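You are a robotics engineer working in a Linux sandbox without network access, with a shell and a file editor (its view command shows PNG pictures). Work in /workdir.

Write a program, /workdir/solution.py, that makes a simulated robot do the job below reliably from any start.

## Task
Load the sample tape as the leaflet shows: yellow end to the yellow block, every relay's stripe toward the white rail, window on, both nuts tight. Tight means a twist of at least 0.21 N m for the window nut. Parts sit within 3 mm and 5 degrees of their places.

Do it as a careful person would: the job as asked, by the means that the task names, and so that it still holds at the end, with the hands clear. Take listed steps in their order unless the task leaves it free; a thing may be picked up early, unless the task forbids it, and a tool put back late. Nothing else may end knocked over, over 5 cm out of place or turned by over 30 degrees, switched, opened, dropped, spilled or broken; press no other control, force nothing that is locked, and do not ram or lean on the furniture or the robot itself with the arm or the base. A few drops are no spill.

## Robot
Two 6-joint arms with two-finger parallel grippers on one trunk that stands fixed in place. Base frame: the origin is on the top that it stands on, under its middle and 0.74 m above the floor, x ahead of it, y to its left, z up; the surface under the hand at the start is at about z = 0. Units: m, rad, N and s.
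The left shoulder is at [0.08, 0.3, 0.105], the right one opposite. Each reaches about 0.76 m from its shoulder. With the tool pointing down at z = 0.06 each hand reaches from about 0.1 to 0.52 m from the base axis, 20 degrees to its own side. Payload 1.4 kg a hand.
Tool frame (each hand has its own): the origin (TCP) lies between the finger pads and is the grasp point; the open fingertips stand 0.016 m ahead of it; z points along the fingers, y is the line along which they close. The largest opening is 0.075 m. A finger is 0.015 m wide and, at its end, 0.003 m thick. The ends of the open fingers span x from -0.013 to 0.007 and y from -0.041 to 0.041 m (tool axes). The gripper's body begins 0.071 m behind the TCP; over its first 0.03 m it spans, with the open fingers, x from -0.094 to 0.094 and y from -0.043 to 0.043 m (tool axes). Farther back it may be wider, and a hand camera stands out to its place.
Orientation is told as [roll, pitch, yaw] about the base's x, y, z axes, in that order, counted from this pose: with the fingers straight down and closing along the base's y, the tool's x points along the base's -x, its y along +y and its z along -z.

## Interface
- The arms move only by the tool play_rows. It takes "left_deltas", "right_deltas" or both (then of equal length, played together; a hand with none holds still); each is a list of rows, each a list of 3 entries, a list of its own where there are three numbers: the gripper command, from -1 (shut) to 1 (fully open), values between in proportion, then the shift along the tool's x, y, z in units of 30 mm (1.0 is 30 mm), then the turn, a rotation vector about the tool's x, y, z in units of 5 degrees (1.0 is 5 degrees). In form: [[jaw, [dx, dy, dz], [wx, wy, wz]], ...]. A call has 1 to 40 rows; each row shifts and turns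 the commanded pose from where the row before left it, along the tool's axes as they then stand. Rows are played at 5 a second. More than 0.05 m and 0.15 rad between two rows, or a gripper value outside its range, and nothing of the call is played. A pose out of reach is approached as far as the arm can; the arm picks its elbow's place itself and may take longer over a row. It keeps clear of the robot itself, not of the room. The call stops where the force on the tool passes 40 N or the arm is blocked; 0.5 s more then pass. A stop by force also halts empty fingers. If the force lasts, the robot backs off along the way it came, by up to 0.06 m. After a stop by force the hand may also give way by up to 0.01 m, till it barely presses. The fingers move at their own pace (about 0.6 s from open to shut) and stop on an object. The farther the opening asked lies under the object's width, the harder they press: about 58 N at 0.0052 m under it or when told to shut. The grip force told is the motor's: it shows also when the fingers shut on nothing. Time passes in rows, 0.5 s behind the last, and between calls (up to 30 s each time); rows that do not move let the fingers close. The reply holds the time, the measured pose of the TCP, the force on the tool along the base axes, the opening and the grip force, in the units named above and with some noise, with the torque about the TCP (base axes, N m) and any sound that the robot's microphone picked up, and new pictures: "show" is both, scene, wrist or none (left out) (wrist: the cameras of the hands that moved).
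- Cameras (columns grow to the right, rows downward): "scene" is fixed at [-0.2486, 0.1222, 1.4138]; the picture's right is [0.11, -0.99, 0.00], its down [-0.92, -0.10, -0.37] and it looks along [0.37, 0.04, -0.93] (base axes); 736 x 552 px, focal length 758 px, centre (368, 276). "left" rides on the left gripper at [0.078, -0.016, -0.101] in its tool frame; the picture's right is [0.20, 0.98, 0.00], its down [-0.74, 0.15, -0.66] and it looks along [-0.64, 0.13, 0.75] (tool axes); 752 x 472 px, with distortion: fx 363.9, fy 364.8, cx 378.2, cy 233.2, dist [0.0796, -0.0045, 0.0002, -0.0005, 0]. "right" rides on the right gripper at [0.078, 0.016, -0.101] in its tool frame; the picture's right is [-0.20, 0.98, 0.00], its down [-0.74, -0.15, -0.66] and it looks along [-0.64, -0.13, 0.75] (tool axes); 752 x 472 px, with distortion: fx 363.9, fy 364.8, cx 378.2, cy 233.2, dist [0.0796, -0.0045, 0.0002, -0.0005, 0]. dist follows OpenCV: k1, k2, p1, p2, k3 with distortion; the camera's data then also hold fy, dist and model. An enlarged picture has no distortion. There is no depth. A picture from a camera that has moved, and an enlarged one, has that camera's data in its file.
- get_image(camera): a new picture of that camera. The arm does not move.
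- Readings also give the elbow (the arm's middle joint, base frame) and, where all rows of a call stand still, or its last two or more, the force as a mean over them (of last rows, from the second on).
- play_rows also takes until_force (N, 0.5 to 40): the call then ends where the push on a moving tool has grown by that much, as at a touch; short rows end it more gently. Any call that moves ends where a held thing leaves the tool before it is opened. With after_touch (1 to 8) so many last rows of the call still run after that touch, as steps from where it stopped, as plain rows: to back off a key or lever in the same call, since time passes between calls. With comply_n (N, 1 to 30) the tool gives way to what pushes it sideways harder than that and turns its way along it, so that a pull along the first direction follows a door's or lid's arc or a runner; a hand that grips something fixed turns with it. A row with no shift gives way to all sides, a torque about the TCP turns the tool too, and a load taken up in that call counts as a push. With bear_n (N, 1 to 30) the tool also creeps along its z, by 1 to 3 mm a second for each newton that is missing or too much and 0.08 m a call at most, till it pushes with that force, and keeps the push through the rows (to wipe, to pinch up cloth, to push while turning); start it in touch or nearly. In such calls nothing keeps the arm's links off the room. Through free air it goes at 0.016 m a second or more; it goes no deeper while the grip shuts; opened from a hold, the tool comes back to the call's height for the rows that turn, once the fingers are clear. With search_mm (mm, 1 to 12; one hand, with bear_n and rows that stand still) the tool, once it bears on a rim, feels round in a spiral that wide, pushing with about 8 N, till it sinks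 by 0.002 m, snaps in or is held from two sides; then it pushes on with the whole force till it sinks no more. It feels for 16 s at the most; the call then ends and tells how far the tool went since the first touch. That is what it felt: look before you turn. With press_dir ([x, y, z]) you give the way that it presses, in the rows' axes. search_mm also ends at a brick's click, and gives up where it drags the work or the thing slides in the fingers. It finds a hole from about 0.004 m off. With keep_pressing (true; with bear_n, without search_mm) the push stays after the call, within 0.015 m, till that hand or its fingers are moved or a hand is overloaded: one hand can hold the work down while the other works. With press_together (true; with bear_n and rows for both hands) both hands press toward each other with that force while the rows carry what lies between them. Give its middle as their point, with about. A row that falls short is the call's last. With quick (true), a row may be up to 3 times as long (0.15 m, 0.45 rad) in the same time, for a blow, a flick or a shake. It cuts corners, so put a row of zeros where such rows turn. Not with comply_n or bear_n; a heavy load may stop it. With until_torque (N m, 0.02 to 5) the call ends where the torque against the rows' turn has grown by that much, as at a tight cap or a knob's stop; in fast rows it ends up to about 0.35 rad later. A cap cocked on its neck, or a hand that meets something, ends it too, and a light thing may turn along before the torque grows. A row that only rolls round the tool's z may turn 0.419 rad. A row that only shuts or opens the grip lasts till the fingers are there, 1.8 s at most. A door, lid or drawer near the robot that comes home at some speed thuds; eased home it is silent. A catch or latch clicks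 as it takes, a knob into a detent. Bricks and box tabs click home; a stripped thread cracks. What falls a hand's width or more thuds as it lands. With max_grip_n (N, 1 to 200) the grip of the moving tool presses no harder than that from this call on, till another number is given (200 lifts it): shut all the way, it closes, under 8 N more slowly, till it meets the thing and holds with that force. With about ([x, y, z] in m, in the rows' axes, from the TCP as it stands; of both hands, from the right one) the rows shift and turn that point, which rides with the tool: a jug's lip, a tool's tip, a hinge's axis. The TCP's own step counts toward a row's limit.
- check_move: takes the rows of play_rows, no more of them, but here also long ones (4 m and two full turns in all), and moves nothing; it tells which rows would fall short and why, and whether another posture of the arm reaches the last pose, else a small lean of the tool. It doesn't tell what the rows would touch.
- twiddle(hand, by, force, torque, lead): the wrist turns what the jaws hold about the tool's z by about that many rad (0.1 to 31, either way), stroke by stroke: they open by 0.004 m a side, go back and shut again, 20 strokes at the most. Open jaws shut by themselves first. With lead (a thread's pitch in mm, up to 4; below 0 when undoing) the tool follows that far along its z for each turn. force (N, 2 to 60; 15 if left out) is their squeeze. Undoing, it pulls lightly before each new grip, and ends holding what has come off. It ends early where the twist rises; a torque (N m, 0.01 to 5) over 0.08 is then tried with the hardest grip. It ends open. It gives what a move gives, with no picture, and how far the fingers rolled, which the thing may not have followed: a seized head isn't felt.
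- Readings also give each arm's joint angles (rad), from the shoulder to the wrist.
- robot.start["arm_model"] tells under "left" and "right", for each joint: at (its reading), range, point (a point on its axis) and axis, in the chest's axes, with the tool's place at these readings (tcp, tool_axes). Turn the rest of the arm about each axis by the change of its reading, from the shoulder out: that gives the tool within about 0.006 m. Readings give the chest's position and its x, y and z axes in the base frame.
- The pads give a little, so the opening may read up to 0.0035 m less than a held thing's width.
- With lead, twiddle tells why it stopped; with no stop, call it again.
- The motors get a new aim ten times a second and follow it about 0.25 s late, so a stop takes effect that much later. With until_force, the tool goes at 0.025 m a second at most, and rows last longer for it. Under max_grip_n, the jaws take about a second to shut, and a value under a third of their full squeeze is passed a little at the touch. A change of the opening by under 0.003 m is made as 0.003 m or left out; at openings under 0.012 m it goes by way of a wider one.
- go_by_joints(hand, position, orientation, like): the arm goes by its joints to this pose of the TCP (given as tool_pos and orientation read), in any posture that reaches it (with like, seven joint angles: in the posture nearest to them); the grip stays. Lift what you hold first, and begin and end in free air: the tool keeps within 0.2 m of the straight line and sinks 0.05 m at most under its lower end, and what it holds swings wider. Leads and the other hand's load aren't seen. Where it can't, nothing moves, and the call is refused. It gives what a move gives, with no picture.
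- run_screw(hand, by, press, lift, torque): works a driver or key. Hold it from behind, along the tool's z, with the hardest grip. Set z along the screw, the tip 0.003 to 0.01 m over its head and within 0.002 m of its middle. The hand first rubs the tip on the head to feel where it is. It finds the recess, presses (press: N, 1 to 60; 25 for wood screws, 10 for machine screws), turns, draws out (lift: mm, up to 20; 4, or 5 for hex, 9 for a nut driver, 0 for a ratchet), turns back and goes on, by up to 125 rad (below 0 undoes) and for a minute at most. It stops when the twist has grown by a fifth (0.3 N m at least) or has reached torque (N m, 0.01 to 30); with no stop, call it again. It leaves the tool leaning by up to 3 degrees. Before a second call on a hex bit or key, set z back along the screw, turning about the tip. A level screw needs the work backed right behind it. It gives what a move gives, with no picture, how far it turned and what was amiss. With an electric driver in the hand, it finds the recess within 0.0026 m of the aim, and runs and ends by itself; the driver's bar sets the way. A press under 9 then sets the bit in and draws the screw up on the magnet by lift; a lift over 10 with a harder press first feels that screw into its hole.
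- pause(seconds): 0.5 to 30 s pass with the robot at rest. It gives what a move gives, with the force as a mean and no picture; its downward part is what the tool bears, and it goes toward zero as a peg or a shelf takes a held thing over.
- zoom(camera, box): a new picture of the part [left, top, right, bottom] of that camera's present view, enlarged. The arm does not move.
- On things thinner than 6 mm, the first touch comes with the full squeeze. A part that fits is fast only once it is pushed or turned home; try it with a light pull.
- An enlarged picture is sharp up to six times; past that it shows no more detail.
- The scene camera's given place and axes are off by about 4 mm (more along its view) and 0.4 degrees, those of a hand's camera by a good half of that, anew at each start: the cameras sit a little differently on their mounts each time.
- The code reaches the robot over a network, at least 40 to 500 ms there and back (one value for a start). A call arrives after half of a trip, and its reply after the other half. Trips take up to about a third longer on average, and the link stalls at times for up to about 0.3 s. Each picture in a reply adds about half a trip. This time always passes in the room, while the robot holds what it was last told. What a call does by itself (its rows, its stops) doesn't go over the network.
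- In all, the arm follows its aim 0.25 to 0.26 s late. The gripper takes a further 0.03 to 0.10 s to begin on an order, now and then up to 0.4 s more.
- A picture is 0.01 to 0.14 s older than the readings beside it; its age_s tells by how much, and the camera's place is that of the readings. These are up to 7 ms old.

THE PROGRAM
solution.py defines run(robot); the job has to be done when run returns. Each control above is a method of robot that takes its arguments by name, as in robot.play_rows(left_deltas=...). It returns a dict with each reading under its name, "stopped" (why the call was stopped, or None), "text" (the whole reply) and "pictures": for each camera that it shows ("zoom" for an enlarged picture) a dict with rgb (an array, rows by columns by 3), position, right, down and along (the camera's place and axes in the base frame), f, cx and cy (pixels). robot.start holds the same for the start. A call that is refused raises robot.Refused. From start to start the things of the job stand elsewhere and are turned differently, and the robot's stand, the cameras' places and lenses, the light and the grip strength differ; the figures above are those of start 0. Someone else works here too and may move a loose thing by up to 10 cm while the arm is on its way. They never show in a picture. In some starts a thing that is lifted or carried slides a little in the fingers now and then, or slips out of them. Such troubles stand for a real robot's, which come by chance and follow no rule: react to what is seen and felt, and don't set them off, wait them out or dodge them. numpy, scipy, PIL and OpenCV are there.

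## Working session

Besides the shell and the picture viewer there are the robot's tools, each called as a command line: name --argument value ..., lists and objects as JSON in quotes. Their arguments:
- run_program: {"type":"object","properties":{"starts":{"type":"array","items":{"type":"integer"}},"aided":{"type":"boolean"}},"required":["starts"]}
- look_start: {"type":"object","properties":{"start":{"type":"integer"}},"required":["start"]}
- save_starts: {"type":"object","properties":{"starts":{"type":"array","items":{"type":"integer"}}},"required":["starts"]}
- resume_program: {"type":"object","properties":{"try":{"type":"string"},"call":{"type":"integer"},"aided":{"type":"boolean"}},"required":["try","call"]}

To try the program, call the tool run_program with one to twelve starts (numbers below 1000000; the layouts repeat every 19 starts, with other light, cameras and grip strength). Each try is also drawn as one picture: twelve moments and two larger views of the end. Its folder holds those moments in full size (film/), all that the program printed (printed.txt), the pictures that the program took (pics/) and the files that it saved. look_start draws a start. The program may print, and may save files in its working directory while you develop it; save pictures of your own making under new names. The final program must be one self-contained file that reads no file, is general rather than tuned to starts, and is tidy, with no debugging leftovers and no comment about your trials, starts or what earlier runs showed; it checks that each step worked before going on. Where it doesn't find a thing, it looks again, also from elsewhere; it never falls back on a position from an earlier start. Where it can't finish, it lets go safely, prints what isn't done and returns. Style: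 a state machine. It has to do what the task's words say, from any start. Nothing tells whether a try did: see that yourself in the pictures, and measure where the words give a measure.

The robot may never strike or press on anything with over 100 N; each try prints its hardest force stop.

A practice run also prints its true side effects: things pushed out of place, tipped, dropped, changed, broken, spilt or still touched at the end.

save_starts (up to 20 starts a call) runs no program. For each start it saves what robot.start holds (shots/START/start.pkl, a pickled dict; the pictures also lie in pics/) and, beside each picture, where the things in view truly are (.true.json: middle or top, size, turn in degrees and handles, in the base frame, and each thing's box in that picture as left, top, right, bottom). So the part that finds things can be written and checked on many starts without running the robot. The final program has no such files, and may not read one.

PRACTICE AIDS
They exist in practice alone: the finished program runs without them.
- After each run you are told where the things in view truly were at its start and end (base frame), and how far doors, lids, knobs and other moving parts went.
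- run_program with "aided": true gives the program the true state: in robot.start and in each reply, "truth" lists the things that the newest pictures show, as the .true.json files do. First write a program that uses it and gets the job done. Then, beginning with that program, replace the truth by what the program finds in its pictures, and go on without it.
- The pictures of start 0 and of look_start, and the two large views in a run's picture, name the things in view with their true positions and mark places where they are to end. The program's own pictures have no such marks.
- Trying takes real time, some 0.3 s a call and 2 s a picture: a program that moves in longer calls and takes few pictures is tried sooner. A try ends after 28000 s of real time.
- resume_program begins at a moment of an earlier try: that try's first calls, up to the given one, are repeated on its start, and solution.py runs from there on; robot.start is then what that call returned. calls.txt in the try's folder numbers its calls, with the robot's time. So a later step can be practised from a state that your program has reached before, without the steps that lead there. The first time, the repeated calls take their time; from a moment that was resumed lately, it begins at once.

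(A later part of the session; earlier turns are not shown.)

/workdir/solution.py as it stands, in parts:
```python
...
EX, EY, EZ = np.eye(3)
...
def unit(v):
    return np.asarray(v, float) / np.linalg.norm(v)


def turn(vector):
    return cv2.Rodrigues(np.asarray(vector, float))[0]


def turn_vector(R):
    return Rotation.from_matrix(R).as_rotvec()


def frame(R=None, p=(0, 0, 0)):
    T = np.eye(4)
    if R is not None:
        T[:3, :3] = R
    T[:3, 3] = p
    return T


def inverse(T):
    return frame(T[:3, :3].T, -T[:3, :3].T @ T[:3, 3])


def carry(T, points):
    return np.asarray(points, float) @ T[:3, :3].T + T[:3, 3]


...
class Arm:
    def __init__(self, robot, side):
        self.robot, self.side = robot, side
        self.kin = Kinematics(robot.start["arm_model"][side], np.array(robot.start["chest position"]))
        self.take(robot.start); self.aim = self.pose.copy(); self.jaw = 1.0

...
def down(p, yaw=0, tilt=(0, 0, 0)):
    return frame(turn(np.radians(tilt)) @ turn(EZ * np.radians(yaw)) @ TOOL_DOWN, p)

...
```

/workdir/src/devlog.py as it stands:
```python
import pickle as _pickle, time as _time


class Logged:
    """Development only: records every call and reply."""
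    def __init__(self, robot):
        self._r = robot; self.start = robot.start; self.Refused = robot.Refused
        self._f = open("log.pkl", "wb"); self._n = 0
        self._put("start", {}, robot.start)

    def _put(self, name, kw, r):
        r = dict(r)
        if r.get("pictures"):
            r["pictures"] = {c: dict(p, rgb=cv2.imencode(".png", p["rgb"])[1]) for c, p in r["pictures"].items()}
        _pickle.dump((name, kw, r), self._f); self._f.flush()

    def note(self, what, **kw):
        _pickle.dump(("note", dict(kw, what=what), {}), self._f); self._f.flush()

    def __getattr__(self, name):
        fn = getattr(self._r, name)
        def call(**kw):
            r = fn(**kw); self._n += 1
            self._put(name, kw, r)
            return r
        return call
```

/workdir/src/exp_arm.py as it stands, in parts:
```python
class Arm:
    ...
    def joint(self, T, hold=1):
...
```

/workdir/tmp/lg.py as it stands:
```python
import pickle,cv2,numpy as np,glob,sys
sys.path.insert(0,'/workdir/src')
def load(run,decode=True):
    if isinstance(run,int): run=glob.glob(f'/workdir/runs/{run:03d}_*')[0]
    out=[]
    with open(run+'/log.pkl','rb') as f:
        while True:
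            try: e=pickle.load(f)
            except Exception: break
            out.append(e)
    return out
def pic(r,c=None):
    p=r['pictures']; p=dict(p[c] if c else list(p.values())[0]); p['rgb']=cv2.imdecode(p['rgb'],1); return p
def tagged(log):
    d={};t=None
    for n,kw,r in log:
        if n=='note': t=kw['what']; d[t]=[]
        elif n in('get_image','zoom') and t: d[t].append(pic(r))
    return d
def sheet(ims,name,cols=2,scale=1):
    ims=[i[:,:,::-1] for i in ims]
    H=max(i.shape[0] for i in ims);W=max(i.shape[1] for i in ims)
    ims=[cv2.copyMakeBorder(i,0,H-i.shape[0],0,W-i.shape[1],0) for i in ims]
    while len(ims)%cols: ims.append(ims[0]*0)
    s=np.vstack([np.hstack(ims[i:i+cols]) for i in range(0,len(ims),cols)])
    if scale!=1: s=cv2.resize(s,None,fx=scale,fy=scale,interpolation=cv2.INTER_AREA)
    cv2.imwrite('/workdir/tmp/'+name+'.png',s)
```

View /workdir/tmp/a.png

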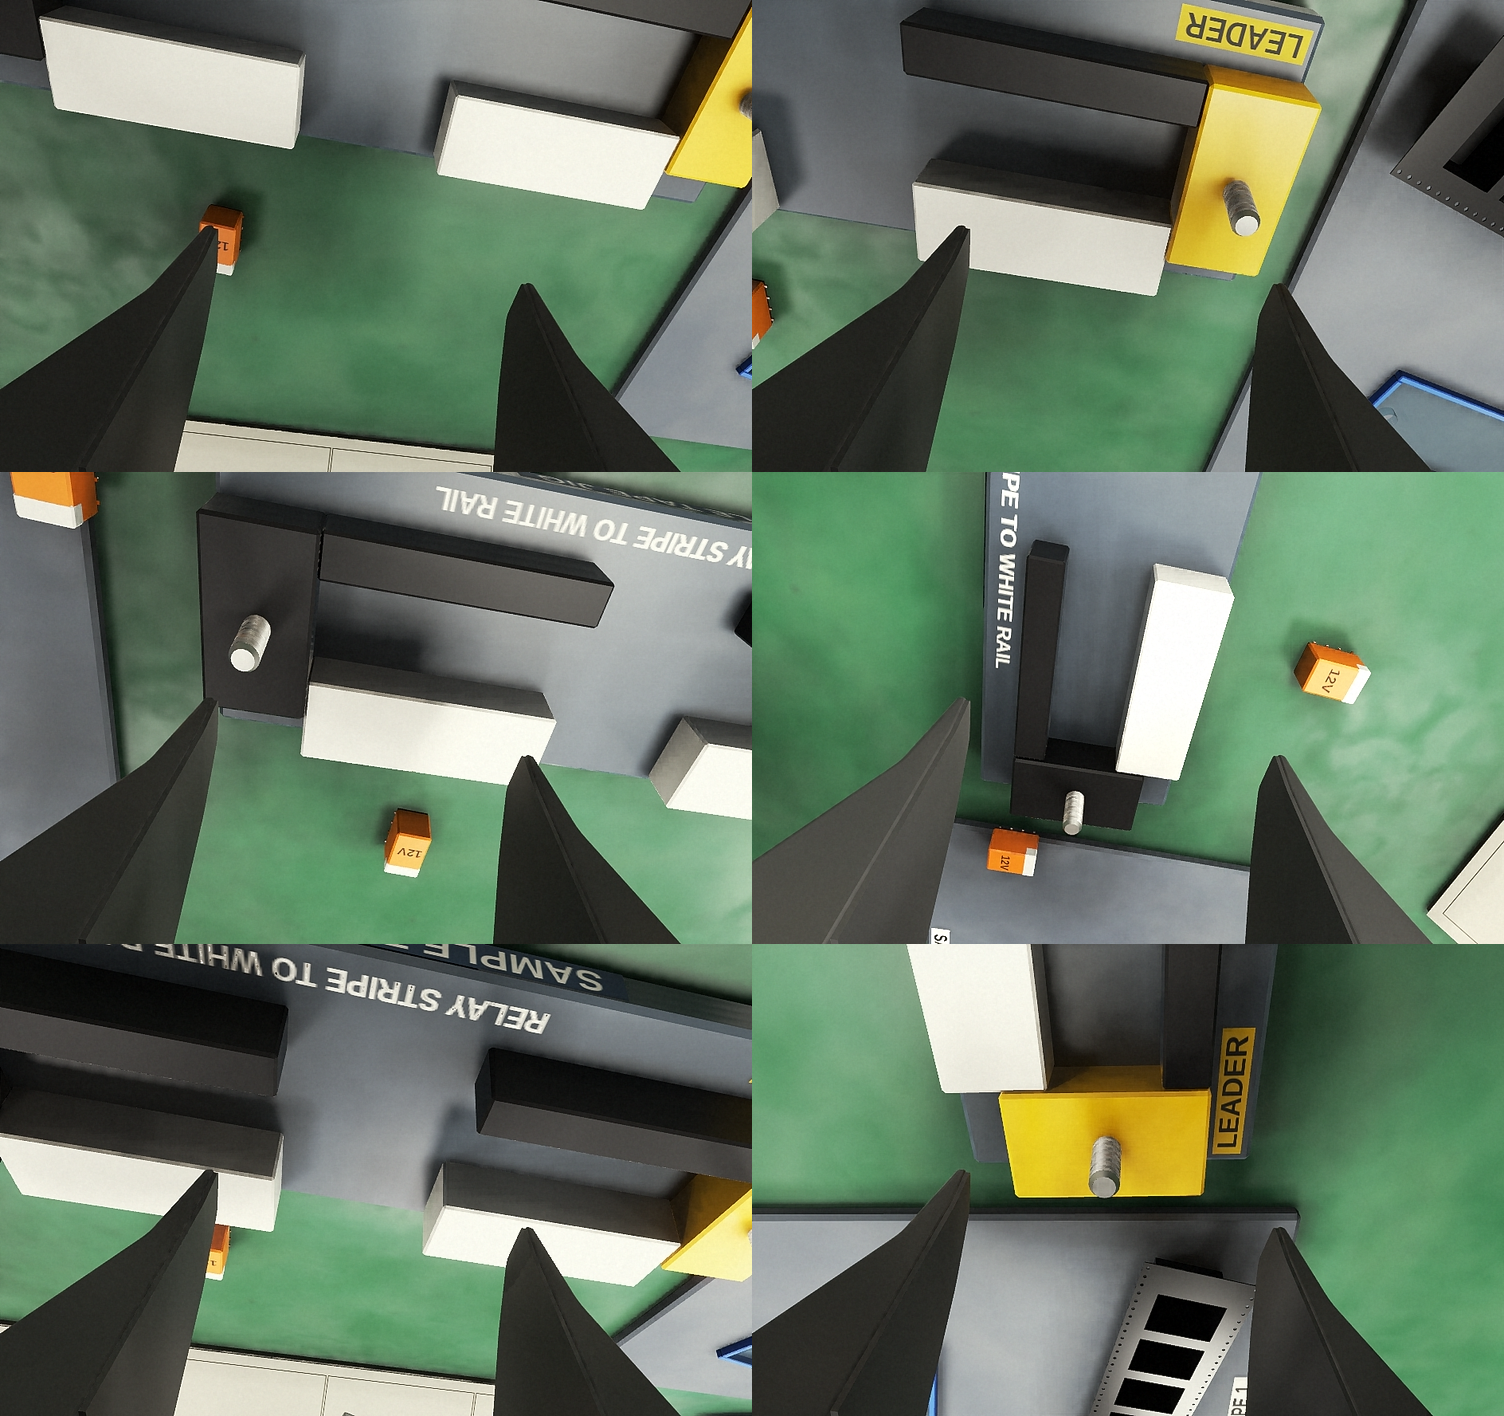

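View /workdir/tmp/b.png

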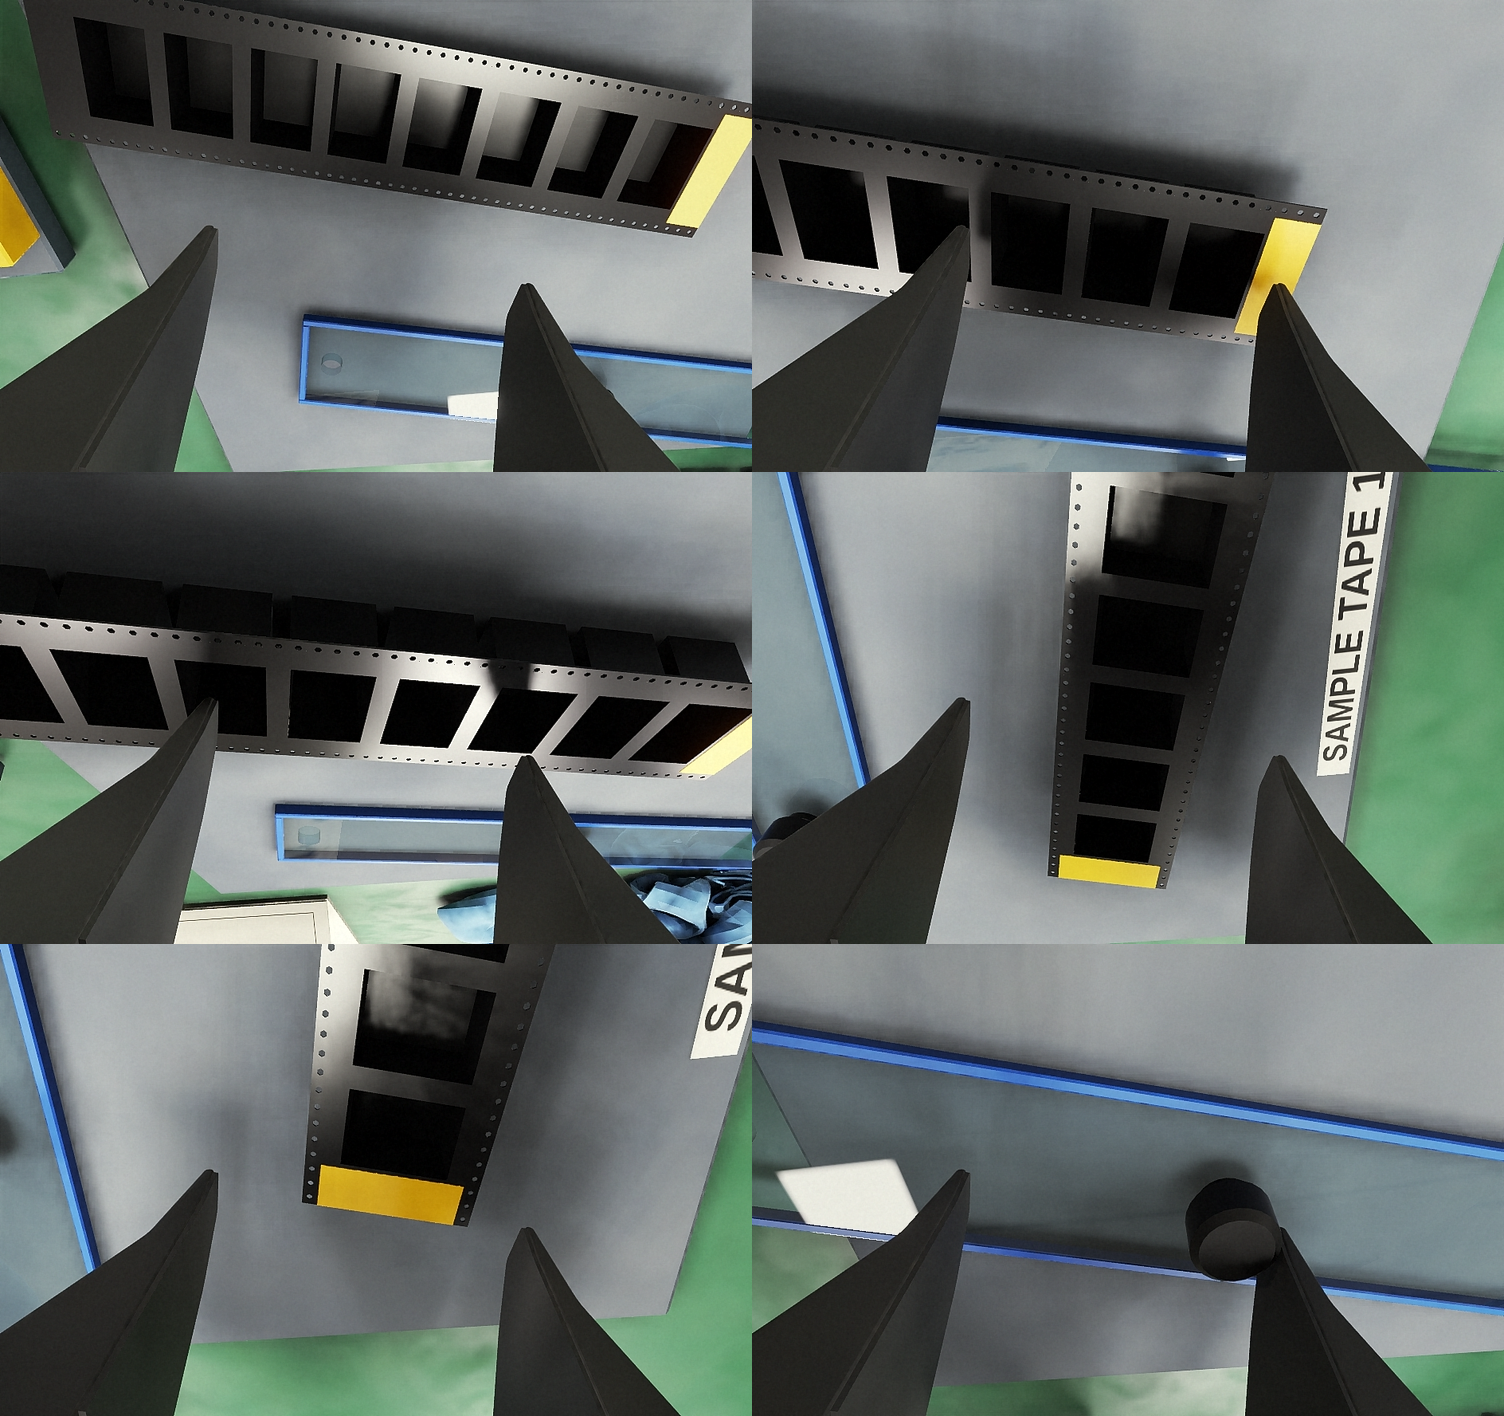

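View /workdir/tmp/c.png

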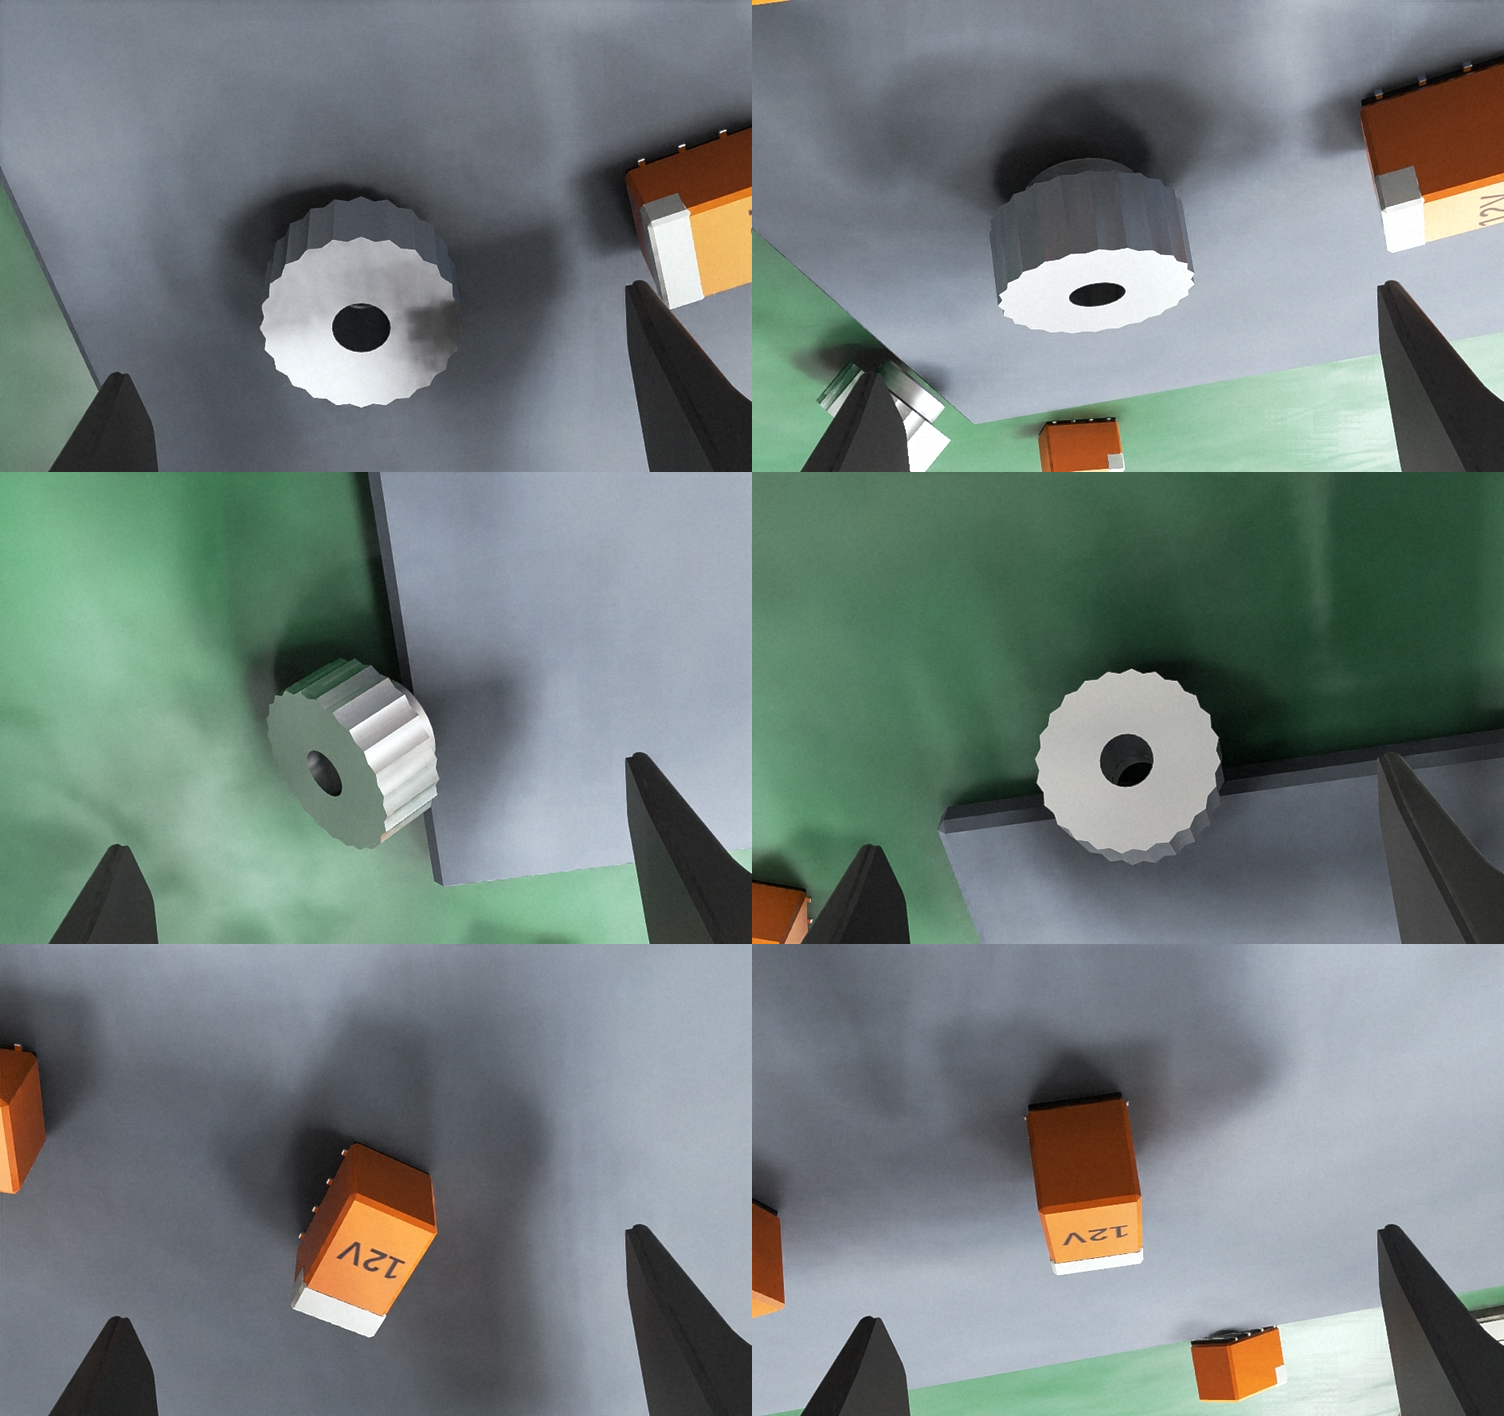

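```bash
cd /workdir
cat > src/vis.py <<'E'


# ---------------------------------------------------------------- pictures and edge fitting

class Picture:
    """A picture without distortion, with the place of its camera."""

    def __init__(self, data):
        self.rgb = data["rgb"]
        self.f, self.centre = data["f"], np.array([data["cx"], data["cy"]]) - 0.5
        self.height, self.width = self.rgb.shape[:2]
        if data.get("dist") is not None:
            K = np.array([[self.f, 0, self.centre[0]], [0, data["fy"], self.centre[1]], [0, 0, 1]])
            square = K.copy()
            square[1, 1] = self.f
            maps = cv2.initUndistortRectifyMap(K, np.array(data["dist"], float), None, square, (self.width, self.height), cv2.CV_32FC1)
            self.rgb = cv2.remap(self.rgb, *maps, cv2.INTER_CUBIC, borderMode=cv2.BORDER_REPLICATE)
        axes = np.column_stack([data["right"], data["down"], data["along"]])
        self.pose = frame(Rotation.from_matrix(axes).as_matrix(), data["position"])
        self.hidden = np.zeros((self.height, self.width), np.uint8)
        self.tone = cv2.GaussianBlur(np.log(self.rgb.astype(np.float32) + 40), (0, 0), 0.7)

    def pixels(self, points):
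        """Pixels of points that are given in the camera's axes."""
        return self.centre + self.f * points[..., :2] / np.maximum(points[..., 2:], 1e-3)

    def project(self, points):
        return self.pixels(carry(inverse(self.pose), points))

    def rays(self, pixels):
        xy = (np.asarray(pixels, float) - self.centre) / self.f
        return np.concatenate([xy, np.ones_like(xy[..., :1])], -1) @ self.pose[:3, :3].T

    def at_height(self, pixels, z):
        rays = self.rays(pixels)
        return self.pose[:3, 3] + rays * (z - self.pose[2, 3]) / np.minimum(rays[..., 2:], -1e-3)

    def shows(self, pixels, border=3):
        u, v = np.round(pixels).astype(int).T
        inside = (u >= border) & (v >= border) & (u < self.width - border) & (v < self.height - border)
        return inside & (self.hidden[np.clip(v, 0, self.height - 1), np.clip(u, 0, self.width - 1)] == 0)


def sample(image, pixels):
    pixels = np.asarray(pixels, np.float32)
    flat = pixels.reshape(len(pixels), -1, 2)
    values = cv2.remap(image, flat[..., 0], flat[..., 1], cv2.INTER_LINEAR, borderMode=cv2.BORDER_REPLICATE)
    return values.reshape(pixels.shape[:-1] + image.shape[2:])


class Shape:
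    """The edges of a part, as points with the two faces that meet there, and the solids that may hide them."""

    def __init__(self, spacing):
        self.spacing, self.rows, self.solids = spacing, [], []

    def edge(self, a, b, n1, n2=None, bevel=0.0, smooth=False, weight=1.0):
        a, b = np.asarray(a, float), np.asarray(b, float)
        count = max(1, int(round(np.linalg.norm(b - a) / self.spacing)))
        for s in (np.arange(count) + 0.5) / count:
            self.rows.append(np.r_[a + s * (b - a), unit(b - a), n1, n1 if n2 is None else n2, bevel, smooth, weight])

    def outline(self, corners, normal, weight=1.0):
        for a, b in zip(corners, list(corners[1:]) + [corners[0]]):
            self.edge(a, b, normal, weight=weight)

    def patch(self, x0, x1, y0, y1, z, weight=1.0):
        self.outline([(x0, y0, z), (x1, y0, z), (x1, y1, z), (x0, y1, z)], EZ, weight)

    def block(self, low, high):
        self.solids.append((np.vstack([np.eye(3), -np.eye(3)]), np.r_[high, -np.asarray(low)]))

    def box(self, low, high, bevel=0.0, foot=0.3, weight=1.0):
        low, high = np.minimum(low, high), np.maximum(low, high)
        ends = {-1: low + bevel, 1: high - bevel}
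        self.block(low + bevel / 2, high - bevel / 2)
        for k in range(3):
            i, j = (k + 1) % 3, (k + 2) % 3
            for si in (-1, 1):
                for sj in (-1, 1):
                    a = np.zeros(3)
                    a[i], a[j] = ends[si][i], ends[sj][j]
                    b = a.copy()
                    a[k], b[k] = ends[-1][k], ends[1][k]
                    n1, n2 = si * np.eye(3)[i], sj * np.eye(3)[j]
                    share = foot if (n1 + n2)[2] < 0 else 1.0
                    if share:
                        self.edge(a, b, n1, n2, bevel, weight=weight * share)

    def ring(self, centre, radius, normal, wall=True, weight=1.0):
        count = max(12, int(round(2 * np.pi * radius / self.spacing)))
        for a in np.arange(count) * 2 * np.pi / count:
            out = np.array([np.cos(a), np.sin(a), 0])
            self.rows.append(np.r_[centre + radius * out, np.cross(EZ, out), normal, out if wall else normal, 0, 0, weight])

    def cylinder(self, x, y, radius, z0, z1, foot=0.3, top=1.0):
        if top:
            self.ring(np.array([x, y, z1]), radius, EZ, weight=top)
        if foot:
            self.ring(np.array([x, y, z0]), radius, -EZ, weight=foot)
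        around = lambda a: np.array([np.cos(a), np.sin(a), 0])
        step = 2 * np.pi / 36
        for a in np.arange(36) * step:
            p = np.array([x, y, 0]) + radius * around(a)
            self.edge(p + z0 * EZ, p + z1 * EZ, around(a - step / 2), around(a + step / 2), smooth=True)
        sides = np.array([around(a) for a in np.arange(12) * np.pi / 6])
        self.solids.append((np.vstack([sides, EZ, -EZ]), np.r_[sides @ [x, y, 0] + 0.95 * radius, z1, -z0]))

    def finish(self):
        table = np.array(self.rows)
        self.points, self.tangents, self.n1, self.n2 = (table[:, i:i + 3] for i in (0, 3, 6, 9))
        self.bevel, self.smooth, self.weight = table[:, 12], table[:, 13] > 0, table[:, 14]
        return self

    def covers(self, points, eye):
        """Which of the points lie behind one of the solids, seen from the eye."""
        sight = eye - points
        length = np.linalg.norm(sight, axis=1)
        sight = sight / length[:, None]
        covered = np.zeros(len(points), bool)
        for normals, offsets in self.solids:
            rate, room = sight @ normals.T, offsets - 1e-4 - points @ normals.T
            t = room / np.where(np.abs(rate) < 1e-9, 1e-9, rate)
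            enter = np.where(rate < 0, t, 0).max(1)
            leave = np.where(rate >= 0, t, length[:, None]).min(1)
            covered |= np.maximum(enter, 0) < leave
        return covered

    def visible(self, eye):
        """Indices and places of the edge points that can be seen from the eye."""
        sight = eye - self.points
        d1, d2 = (self.n1 * sight).sum(1), (self.n2 * sight).sum(1)
        rim = d1 * d2 < 0
        index = np.flatnonzero(rim | ((d1 > 0) & ~self.smooth))
        d1, d2 = d1[index], d2[index]
        share = np.where(rim[index], np.abs(d1) < np.abs(d2), 0.5)[:, None]
        points = self.points[index] + self.bevel[index, None] * (share * self.n1[index] + (1 - share) * self.n2[index])
        clear = ~self.covers(points, eye)
        return index[clear], points[clear]


class Edges:
    """The edge points of a shape as one picture should show them."""

    def __init__(self, picture, shape, pose, others=()):
        seen = inverse(picture.pose) @ pose
        index, points = shape.visible(inverse(seen)[:3, 3])
        keep = (carry(seen, points)[:, 2] > 0.02) & picture.shows(picture.pixels(carry(seen, points)))
        for other, other_pose in others:
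            back = inverse(other_pose)
            keep &= ~other.covers(carry(back @ pose, points), carry(back, picture.pose[:3, 3]))
        self.picture, self.index, self.points = picture, index[keep], points[keep]
        self.tangents, self.weight = shape.tangents[self.index], shape.weight[self.index]
        self.place(pose)

    def place(self, pose):
        seen = inverse(self.picture.pose) @ pose
        self.local = carry(seen, self.points)
        self.pixels = self.picture.pixels(self.local)
        along = self.picture.pixels(carry(seen, self.points + 1e-4 * self.tangents)) - self.pixels
        self.along = along / np.maximum(np.linalg.norm(along, axis=1, keepdims=True), 1e-9)
        self.across = self.along[:, ::-1] * [-1, 1]
        self.seen = seen

    def profile(self, reach):
        """Strength of the change in colour across each edge point, from -reach to reach pixels."""
        steps = np.arange(-reach - 2, reach + 3)
        line = self.pixels[:, None] + steps[None, :, None] * self.across[:, None]
        tone = sum(sample(self.picture.tone, line + s * self.along[:, None]) for s in (-1.5, 0, 1.5)) / 3
        return np.linalg.norm(tone[:, 2:] - tone[:, :-2], axis=2)

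    def match(self, reach):
        """Offset to the likeliest edge in the picture and the trust in it, for each point."""
        strength = self.profile(reach)
        left, mid, right = strength[:, :-2], strength[:, 1:-1], strength[:, 2:]
        steps = np.arange(-reach, reach + 1)
        trust = np.where((mid >= left) & (mid > right), mid ** 2 / (mid ** 2 + 0.1 ** 2), 0)
        best = np.argmax(trust * mid ** 0.4 * np.exp(-0.5 * (steps / (0.6 * reach)) ** 2), 1)
        rows = np.arange(len(best))
        l, m, r = left[rows, best], mid[rows, best], right[rows, best]
        offset = steps[best] + np.clip(0.5 * (r - l) / np.maximum(2 * m - l - r, 1e-6), -0.5, 0.5)
        return offset, trust[rows, best]

    def slopes(self):
        """Pixels across each edge for a shift and a turn of the shape in its own axes."""
        x, y, z = self.local.T
        nx, ny = self.across.T
        push = (self.picture.f / z)[:, None] * np.column_stack([nx, ny, -(nx * x + ny * y) / z]) @ self.seen[:3, :3]
        return np.hstack([push, np.cross(self.points, push)])


def twist(T):
    return np.r_[T[:3, 3], turn_vector(T[:3, :3])]


def untwist(step):
    return frame(turn(step[3:]), step[:3])


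class Fit:
    """The pose in which a shape's edges lie best on the edges in the pictures."""

    def __init__(self, pictures, shape, pose, reaches=(10, 7, 5, 3, 3, 2), slack=(0.02,) * 3 + (0.2,) * 3, others=()):
        start, prior = pose, np.diag(1 / np.square(slack))
        self.pose, self.score, self.count, self.information = pose, 0.0, 0, prior
        for reach in reaches:
            views = [e for e in (Edges(p, shape, pose, others) for p in pictures) if len(e.index) > 3]
            if not views:
                return
            offset, trust = map(np.concatenate, zip(*(e.match(reach) for e in views)))
            slopes = np.vstack([e.slopes() for e in views])
            weight = np.concatenate([e.weight for e in views])
            drift, step, width = twist(inverse(start) @ pose), np.zeros(6), 0.35 * reach
            for _ in range(4):
                w = weight * trust / (1 + ((offset - slopes @ step) / width) ** 2) ** 2 / (4 * width ** 2 + 2)
                information = slopes.T @ (slopes * w[:, None]) + prior
                step = np.linalg.solve(information, slopes.T @ (w * offset) - prior @ drift)
            pose = pose @ untwist(step)
        self.pose, self.count, self.information = pose, len(offset), information
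        self.score = float(weight @ (trust * np.exp(-0.5 * ((offset - slopes @ step) / 1.2) ** 2)) / weight.sum())
        self.spread = np.sqrt(np.diag(np.linalg.inv(information)))


def slide(picture, shape, pose, reach, others=(), shrink=2):
    """The best shift of a shape's edges in a picture, within reach pixels: (score, shift)."""
    edges = Edges(picture, shape, pose, others)
    if len(edges.index) < 10:
        return 0.0, np.zeros(2)
    maps = direction_maps(picture, shrink)
    n = int(reach / shrink)
    pad = (maps.shape[2] - picture.width // shrink) // 2
    bins = np.round(np.arctan2(edges.across[:, 1], edges.across[:, 0]) * 8 / np.pi).astype(int) % 8
    total = np.zeros((2 * n + 1, 2 * n + 1), np.float32)
    for b, (u, v), w in zip(bins, (edges.pixels / shrink).astype(int) + pad, edges.weight):
        total += w * maps[b, v - n:v + n + 1, u - n:u + n + 1]
    v, u = np.unravel_index(np.argmax(total), total.shape)
    return float(total[v, u] / edges.weight.sum()), shrink * np.array([u - n, v - n], float)


def direction_maps(picture, shrink):
    """For each of eight directions, how much of an edge runs that way at or next to each pixel."""
    if getattr(picture, "shrink", None) != shrink:
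        tone = cv2.resize(picture.tone, (picture.width // shrink, picture.height // shrink), interpolation=cv2.INTER_AREA)
        gx, gy = cv2.Sobel(tone, -1, 1, 0) / 4, cv2.Sobel(tone, -1, 0, 1) / 4
        xx, xy, yy = (gx * gx).sum(2), (gx * gy).sum(2), (gy * gy).sum(2)
        strength, angle = (xx + yy) / (xx + yy + 0.15 ** 2), 0.5 * np.arctan2(2 * xy, xx - yy)
        maps = []
        for b in range(8):
            layer = cv2.dilate(strength * np.cos(angle - b * np.pi / 8) ** 8, np.ones((3, 3), np.uint8))
            maps.append(cv2.copyMakeBorder(cv2.GaussianBlur(layer, (0, 0), 0.8), *[200 // shrink + 1] * 4, cv2.BORDER_CONSTANT, value=0.15))
        picture.shrink, picture.maps = shrink, np.array(maps, np.float32)
    return picture.maps


def swung(picture, pose, shift):
    """The pose turned about the camera so that it appears shifted by so many pixels."""
    pixel = picture.project(pose[:3, 3])
    a, b = unit(picture.rays(pixel)), unit(picture.rays(pixel + shift))
    R, eye = turn(np.cross(a, b)), picture.pose[:3, 3]
    return frame(R, eye - R @ eye) @ pose
E
cat >> tmp/lg.py <<'E'
def lib(*names):
    g={}
    src=''.join(open(f'/workdir/src/{n}.py').read() for n in names)
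    open('/workdir/tmp/_lib.py','w').write(src)
    import importlib,_lib; importlib.reload(_lib)
    return {k:v for k,v in vars(_lib).items() if not k.startswith('__')}
def draw(P,edges,col=(255,0,255),im=None):
    im=P.rgb.copy() if im is None else im
    for p in edges.pixels: cv2.circle(im,tuple(np.round(p*16).astype(int)),10,col,-1,cv2.LINE_AA,4)
    return im
E
cat > tmp/geo_jig.py <<'E'
from lg import *
globals().update(lib('kin','vis'))
np.set_printoptions(precision=2,suppress=True,linewidth=170)
d=tagged(load(5))
P0=dict(L=138,W=45,ph=12,bi=107,bo=138,bw=27,bh=34,wx=26,wi=15.5,wo=42,wh=31,kx=26,ki=15.5,ko=27,kh=31,sx=122,sr=4,sh=58,tr=3.3,bev=.6,lx0=-135,lx1=-98,ly0=-43,ly1=-34)
def build(p,spacing=None):
    p={k:v/1000 for k,v in p.items()}; g=type('g',(),p)
    s=Shape(0.003); b=g.bev
    s.box((-g.L,-g.W,0.002),(g.L,g.W,g.ph),b,foot=0)
    for sg in(-1,1):
        s.box((sg*g.bi,-g.bw,g.ph),(sg*g.bo,g.bw,g.bh),b)
        s.box((sg*g.wx,g.wi,g.ph),(sg*g.bi,g.wo,g.wh),b)
        s.box((sg*g.kx,-g.ki,g.ph),(sg*g.bi,-g.ko,g.kh),b)
        s.cylinder(sg*g.sx,0,g.sr,g.bh,g.sh-.001,top=0)
        s.ring(np.array([sg*g.sx,0,g.sh]),g.tr,EZ)
    s.patch(g.lx0,g.lx1,g.ly0,g.ly1,g.ph)
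    return s.finish()
class FixedShape(Shape): pass
def bundle(build,P0,pics,poses,fixed,iters=(8,6,4,3,3,2,2),verbose=True):
    import _lib
    p=dict(P0); keys=[k for k in p if k not in fixed]
    for reach in iters:
        # freeze sample counts
        counts=[]; orig=_lib.round if hasattr(_lib,'round') else round
        def rec(x): c=round(x); counts.append(c); return c
        _lib.round=rec; S=build(p)
        def rebuild(q):
            it=iter(counts); _lib.round=lambda x: next(it); s=build(q); return s
        dS={k:rebuild(dict(p,**{k:p[k]+0.01})) for k in keys}; del _lib.round
        n=len(keys); N=n+6*len(pics); A=[];bb=[];W=[]
        for i,(P,T) in enumerate(zip(pics,poses)):
            e=Edges(P,S,T); off,tr=e.match(reach); J=e.slopes()
            M=np.zeros((len(off),N)); M[:,n+6*i:n+6*i+6]=J
            eye=inverse(e.seen)[:3,3]
            dirn=(e.points-S.points[e.index])/np.maximum(S.bevel[e.index,None],1e-9)
            for j,k in enumerate(keys):
                dp=(dS[k].points[e.index]+dirn*dS[k].bevel[e.index,None]-e.points)/0.01
                M[:,j]=(J[:,:3]*dp).sum(1)
            A.append(M);bb.append(off);W.append(tr*e.weight)
        A=np.vstack(A);bb=np.concatenate(bb);W=np.concatenate(W); x=np.zeros(N)
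        for _ in range(5):
            w=W/(1+((bb-A@x)/(0.35*reach))**2)**2
            H=A.T@(A*w[:,None])+np.diag([0.05]*n+[1]*(N-n)); x=np.linalg.solve(H,A.T@(w*bb))
        for j,k in enumerate(keys): p[k]+=x[j]
        poses=[T@untwist(x[n+6*i:n+6*i+6]) for i,T in enumerate(poses)]
    print({k:round(float(v),2) for k,v in p.items()}, 'rms',np.sqrt((w*(bb-A@x)**2).sum()/w.sum()))
    return p,poses
def hide_fingers(P):
    if P.f<600 and P.f>500:
        cv2.fillPoly(P.hidden,[np.array([(0,380),(135,295),(205,220),(225,225),(195,472),(0,472)]),np.array([(485,472),(500,300),(525,275),(545,290),(590,365),(690,472)])],1)
if __name__=='__main__':
    S=build(P0); T0=frame(turn(EZ*np.radians(-91)),(0.28,0.239,0))
    pics=[];poses=[]
    for k in range(7):
        P=Picture(d[f'jig{k}'][1]); hide_fingers(P)
        best=None
        for yaw in (-4,-2,0,2,4):
            T=T0@frame(turn(EZ*np.radians(yaw)))
            sc,sh=slide(P,S,T,70)
            f=Fit([P],S,swung(P,T,sh),reaches=(14,10,8,6,5,4,3))
            if best is None or f.score>best.score: best=f
        print(k,best.score); pics.append(P);poses.append(best.pose)
    p,poses=bundle(build,P0,pics,poses,['L'],iters=(14,12,10,8,8,6,6,4,4,3,3,2,2))
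    S=build(p)
    for P,T in zip(pics,poses):
        true=T0@inverse(T)@P.pose
        print(Fit([P],S,T,reaches=(2,2)).score,(true[:3,3]-P.pose[:3,3])*1000,np.degrees(turn_vector(true[:3,:3]@P.pose[:3,:3].T)))
    sheet([draw(pics[i],Edges(pics[i],S,poses[i])) for i in (1,2,3,5)],'a')
E
cd tmp; time python3 geo_jig.py
```

```text
0 0.573135827610483
1 0.6272319640443683
2 0.6412450300599387
3 0.590641668457875
4 0.6170471221888447
5 0.5745228064581914
6 0.5999609317801496
{'L': 138.0, 'W': 44.66, 'ph': 11.8, 'bi': 107.86, 'bo': 139.83, 'bw': 28.26, 'bh': 31.56, 'wx': 26.25, 'wi': 15.0, 'wo': 43.36, 'wh': 30.26, 'kx': 26.27, 'ki': 16.01, 'ko': 28.06, 'kh': 31.66, 'sx': 123.65, 'sr': 4.03, 'sh': 53.51, 'tr': 3.04, 'bev': 0.14, 'lx0': -124.41, 'lx1': -105.58, 'ly0': -41.58, 'ly1': -32.49} rms 0.21886767571368362
0.8410575619882226 [-0.1   5.15 -0.44] [ 0.19 -0.1  -2.62]
0.7396483773691143 [ 0.81  6.45 -0.25] [-0.37  0.17 -2.84]
0.7748277770700998 [ 0.6   3.88 -1.51] [ 0.45  0.16 -2.7 ]
0.774211288517871 [ 6.57 -3.   -2.42] [ 0.24 -0.45 -2.48]
0.8026859995184975 [-9.37 -1.77 -1.89] [ 0.21 -0.51 -3.12]
0.7314830691802878 [-0.52  6.06 -0.22] [ 1.02  0.64 -2.53]
0.8473671610248794 [-8.19  1.63 -1.02] [-0.67 -0.61 -3.1 ]
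real	0m10.575s
user	0m11.770s
sys	0m0.279s
```

View /workdir/tmp/a.png

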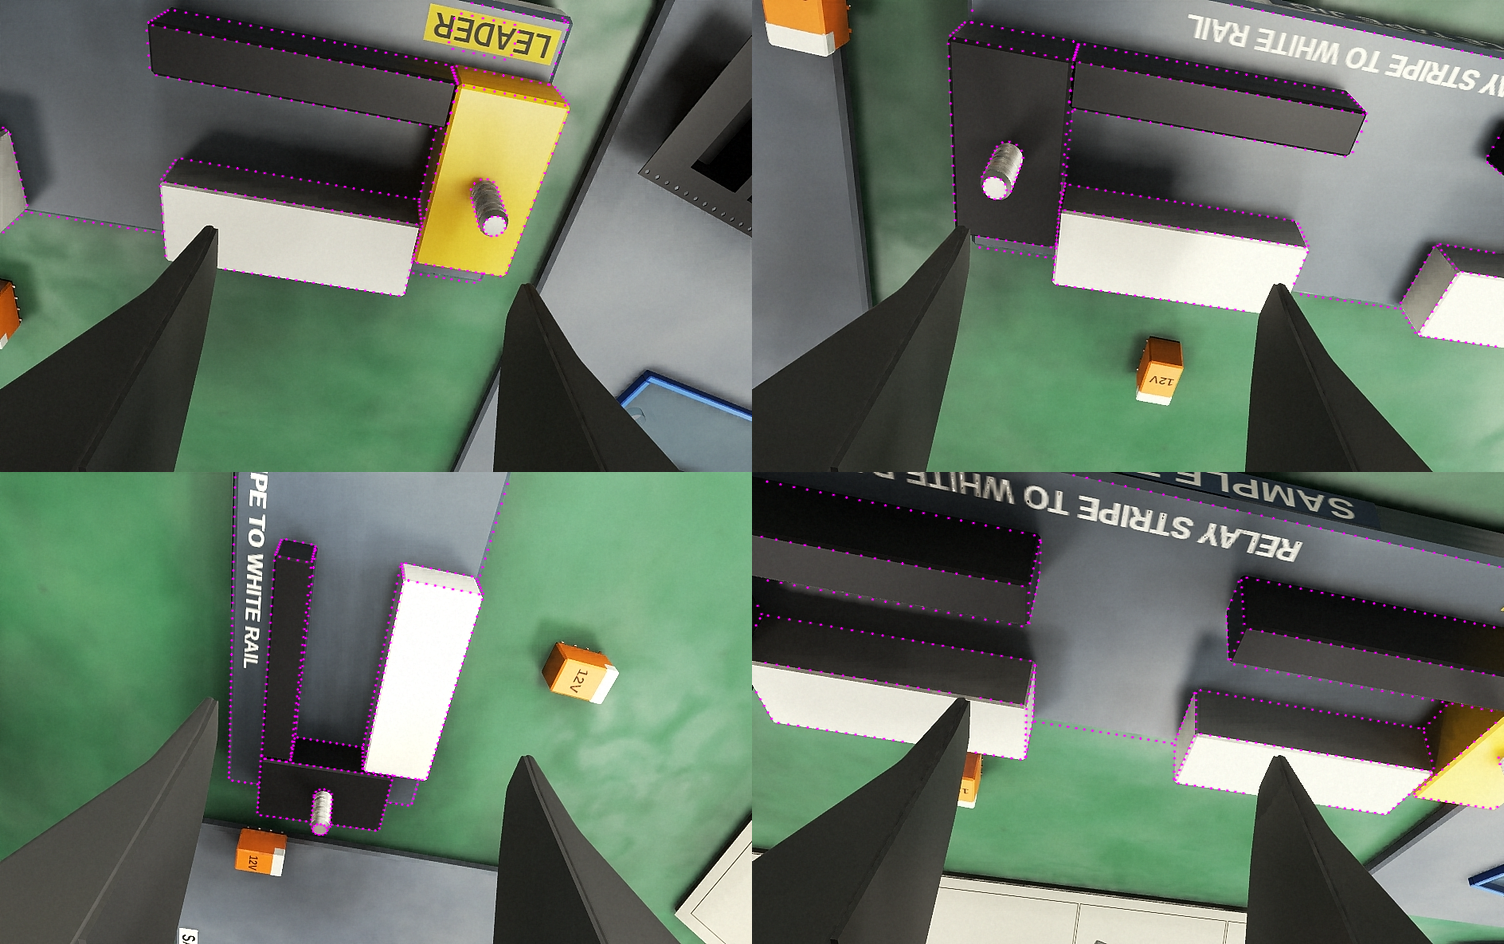

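```bash
cd /workdir; cat > src/exp2.py <<'E'

def run(robot):
    robot = Logged(robot)
    L, R = Arm(robot, "left"), Arm(robot, "right")
    truth = {t["name"]: t for t in robot.start["truth"]}
    jig = truth["tape jig"]; J = frame(turn(EZ * np.radians(jig["yaw"])), jig["centre"][:2] + [0])
    S = Picture(robot.start["pictures"]["scene"])
    def szoom(tag, p):
        u, v = S.project(np.array(p)); robot.note(tag)
        robot.zoom(camera="scene", box=[int(u) - 61, int(v) - 46, int(u) + 62, int(v) + 46])
    def shot(arm, tag, boxes=()):
        robot.note(tag)
        for b in boxes: robot.zoom(camera=arm.side, box=list(b))
    for x in (-0.1, 0, 0.1): szoom(f"sj{x}", carry(J, (x, 0, 0.03)))
    szoom("sstrip", truth["carrier strip"]["centre"]); szoom("swin", truth["jig window"]["centre"])
    szoom("sgrip", L.pose[:3, 3] + [0, 0, 0.04])
    szoom("sgrip2", L.pose[:3, 3] + [0, 0, 0.12])
    for jaw in (1, 0.3, -0.4, -1):
        for a in (L, R):
            a.jaw = jaw; a.line(a.aim, hold=4)
            shot(a, f"fing{a.side}{jaw}", [(0, 0, 752, 472), (251, 120, 551, 308)])
    L.jaw = R.jaw = 1
    c = J[:3, 3]
    for i, (p, yaw, tilt) in enumerate([((0.0, 0.10, 0.075), 0, (0, 0, 0)), ((0.0, -0.10, 0.075), 0, (0, 0, 0)), ((0.0, 0.0, 0.07), 0, (0, -20, 0)), ((-0.0, 0.1, 0.07), 0, (0, -35, 0)), ((-0.0, -0.1, 0.07), 0, (0, -35, 0)),
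                                        ((0.0, 0.11, 0.075), 70, (0, 0, 0)), ((0.0, 0.02, 0.06), 70, (0, 0, 0)), ((0.0, -0.11, 0.075), -90, (0, 0, 0)), ((0.0, -0.02, 0.06), -90, (0, 0, 0)), ((0.0, -0.05, 0.07), -90, (-25, 0, 0)),]):
        L.joint(down(c + p, yaw, tilt)); shot(L, f"jig{i}", [(226, 60, 526, 248), (76, 0, 676, 376)])
    L.joint(down(c + (0, 0, 0.12), 0))
    s = truth["carrier strip"]; w = truth["jig window"]
    W = frame(turn(EZ * np.radians(w["yaw"])), w["centre"][:2] + [0])
    for i, (x, yaw, tilt) in enumerate([(0.11, 0, (0, 0, 0)), (0, 0, (0, 0, 0)), (0, 0, (0, -35, 0)), (-0.11, 0, (0, -15, 0)), (-0.11, 0, (0, -35, 0)), (-0.12, 80, (0, 0, 0))]):
        L.joint(down(carry(W, (x, 0, 0.06)), yaw, tilt)); shot(L, f"win{i}", [(226, 30, 526, 218), (76, 0, 676, 376)])
    L.joint(down(carry(W, (0, 0, 0.12)), 0, (0, -10, 0)))
    W = frame(turn(EZ * np.radians(s["yaw"])), s["centre"][:2] + [0])
    for i, (x, yaw, tilt) in enumerate([(0.08, 0, (0, 0, 0)), (0, 0, (0, 0, 0)), (-0.08, 0, (0, 0, 0)), (0.08, 80, (0, 0, 0)), (0, 80, (0, 0, 0)), (-0.08, 80, (0, 0, 0)), (0, 80, (30, 0, 0)), (-0.06, 80, (30, 0, 0)), (-0.1, 0, (0, -30, 0))]):
        L.joint(down(carry(W, (x, 0, 0.06)), yaw, tilt)); shot(L, f"strip{i}", [(226, 60, 526, 248), (76, 0, 676, 376)])
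E
cat src/kin.py src/vis.py src/devlog.py src/exp_arm.py src/exp2.py > solution.py
```

```text
(no output)
```

run_program --starts '[12]' --aided true

```text
start 12: the program ran to its end; ended at 80 s after 108 calls; force stops 0; side effects: none; picture: runs/006_start12/film.png
truly, at the start (base frame, m): tape jig middle [0.319, 0.144, 0.029], turned -91.0 degrees; carrier strip middle [0.239, 0.466, 0.019], turned -13.0 degrees; relay middle [0.199, 0.018, 0.009], turned 146.0 degrees; relay middle [0.238, -0.133, 0.017], turned -53.0 degrees; relay middle [0.412, -0.315, 0.017], turned -164.0 degrees; relay middle [0.285, -0.279, 0.017], turned -6.0 degrees; relay middle [0.421, 0.016, 0.009], turned 169.0 degrees; relay middle [0.355, -0.147, 0.017], turned -96.0 degrees; relay middle [0.355, -0.213, 0.017], turned -168.0 degrees; relay middle [0.623, -0.185, 0.009], turned 149.0 degrees; jig window middle [0.434, 0.331, 0.021], turned -85.0 degrees; window nut middle [0.532, -0.169, 0.009], turned -69.0 degrees; window nut middle [0.178, -0.149, 0.009], turned -4.0 degrees; relay kit board middle [0.345, -0.18, 0.004], turned -90.0 degrees; window kit board middle [0.346, 0.448, 0.004], turned -90.0 degrees; leaflet middle [0.598, 0.165, 0.133], turned -87.0 degrees
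truly, at the end (base frame, m): tape jig middle [0.319, 0.144, 0.029], turned -91.0 degrees; carrier strip middle [0.239, 0.466, 0.019], turned -13.0 degrees; relay middle [0.199, 0.018, 0.009], turned 146.0 degrees; relay middle [0.238, -0.133, 0.017], turned -53.0 degrees; relay middle [0.412, -0.315, 0.017], turned -164.0 degrees; relay middle [0.285, -0.279, 0.017], turned -6.0 degrees; relay middle [0.421, 0.016, 0.009], turned 169.0 degrees; relay middle [0.355, -0.213, 0.017], turned -168.0 degrees; relay middle [0.623, -0.185, 0.009], turned 149.0 degrees; jig window middle [0.434, 0.331, 0.021], turned -85.0 degrees; window nut middle [0.532, -0.169, 0.009], turned -69.0 degrees; window nut middle [0.178, -0.149, 0.009], turned -4.0 degrees; relay kit board middle [0.345, -0.18, 0.004], turned -90.0 degrees; window kit board middle [0.346, 0.448, 0.004], turned -90.0 degrees
```

```bash
cd /workdir/tmp; python3 -c "
from lg import *
d=tagged(load(6))
sheet([d[k][0]['rgb'] for k in ('sj-0.1','sstrip','swin','sgrip')]+[d['fingleft1'][0]['rgb'],d['fingleft-1'][0]['rgb']],'a',scale=.9)
sheet([d[k][0]['rgb'] for k in ('jig0','jig3','jig6','jig9','win0','win2')],'b',scale=.9)
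"
```

```text
(no output)
```

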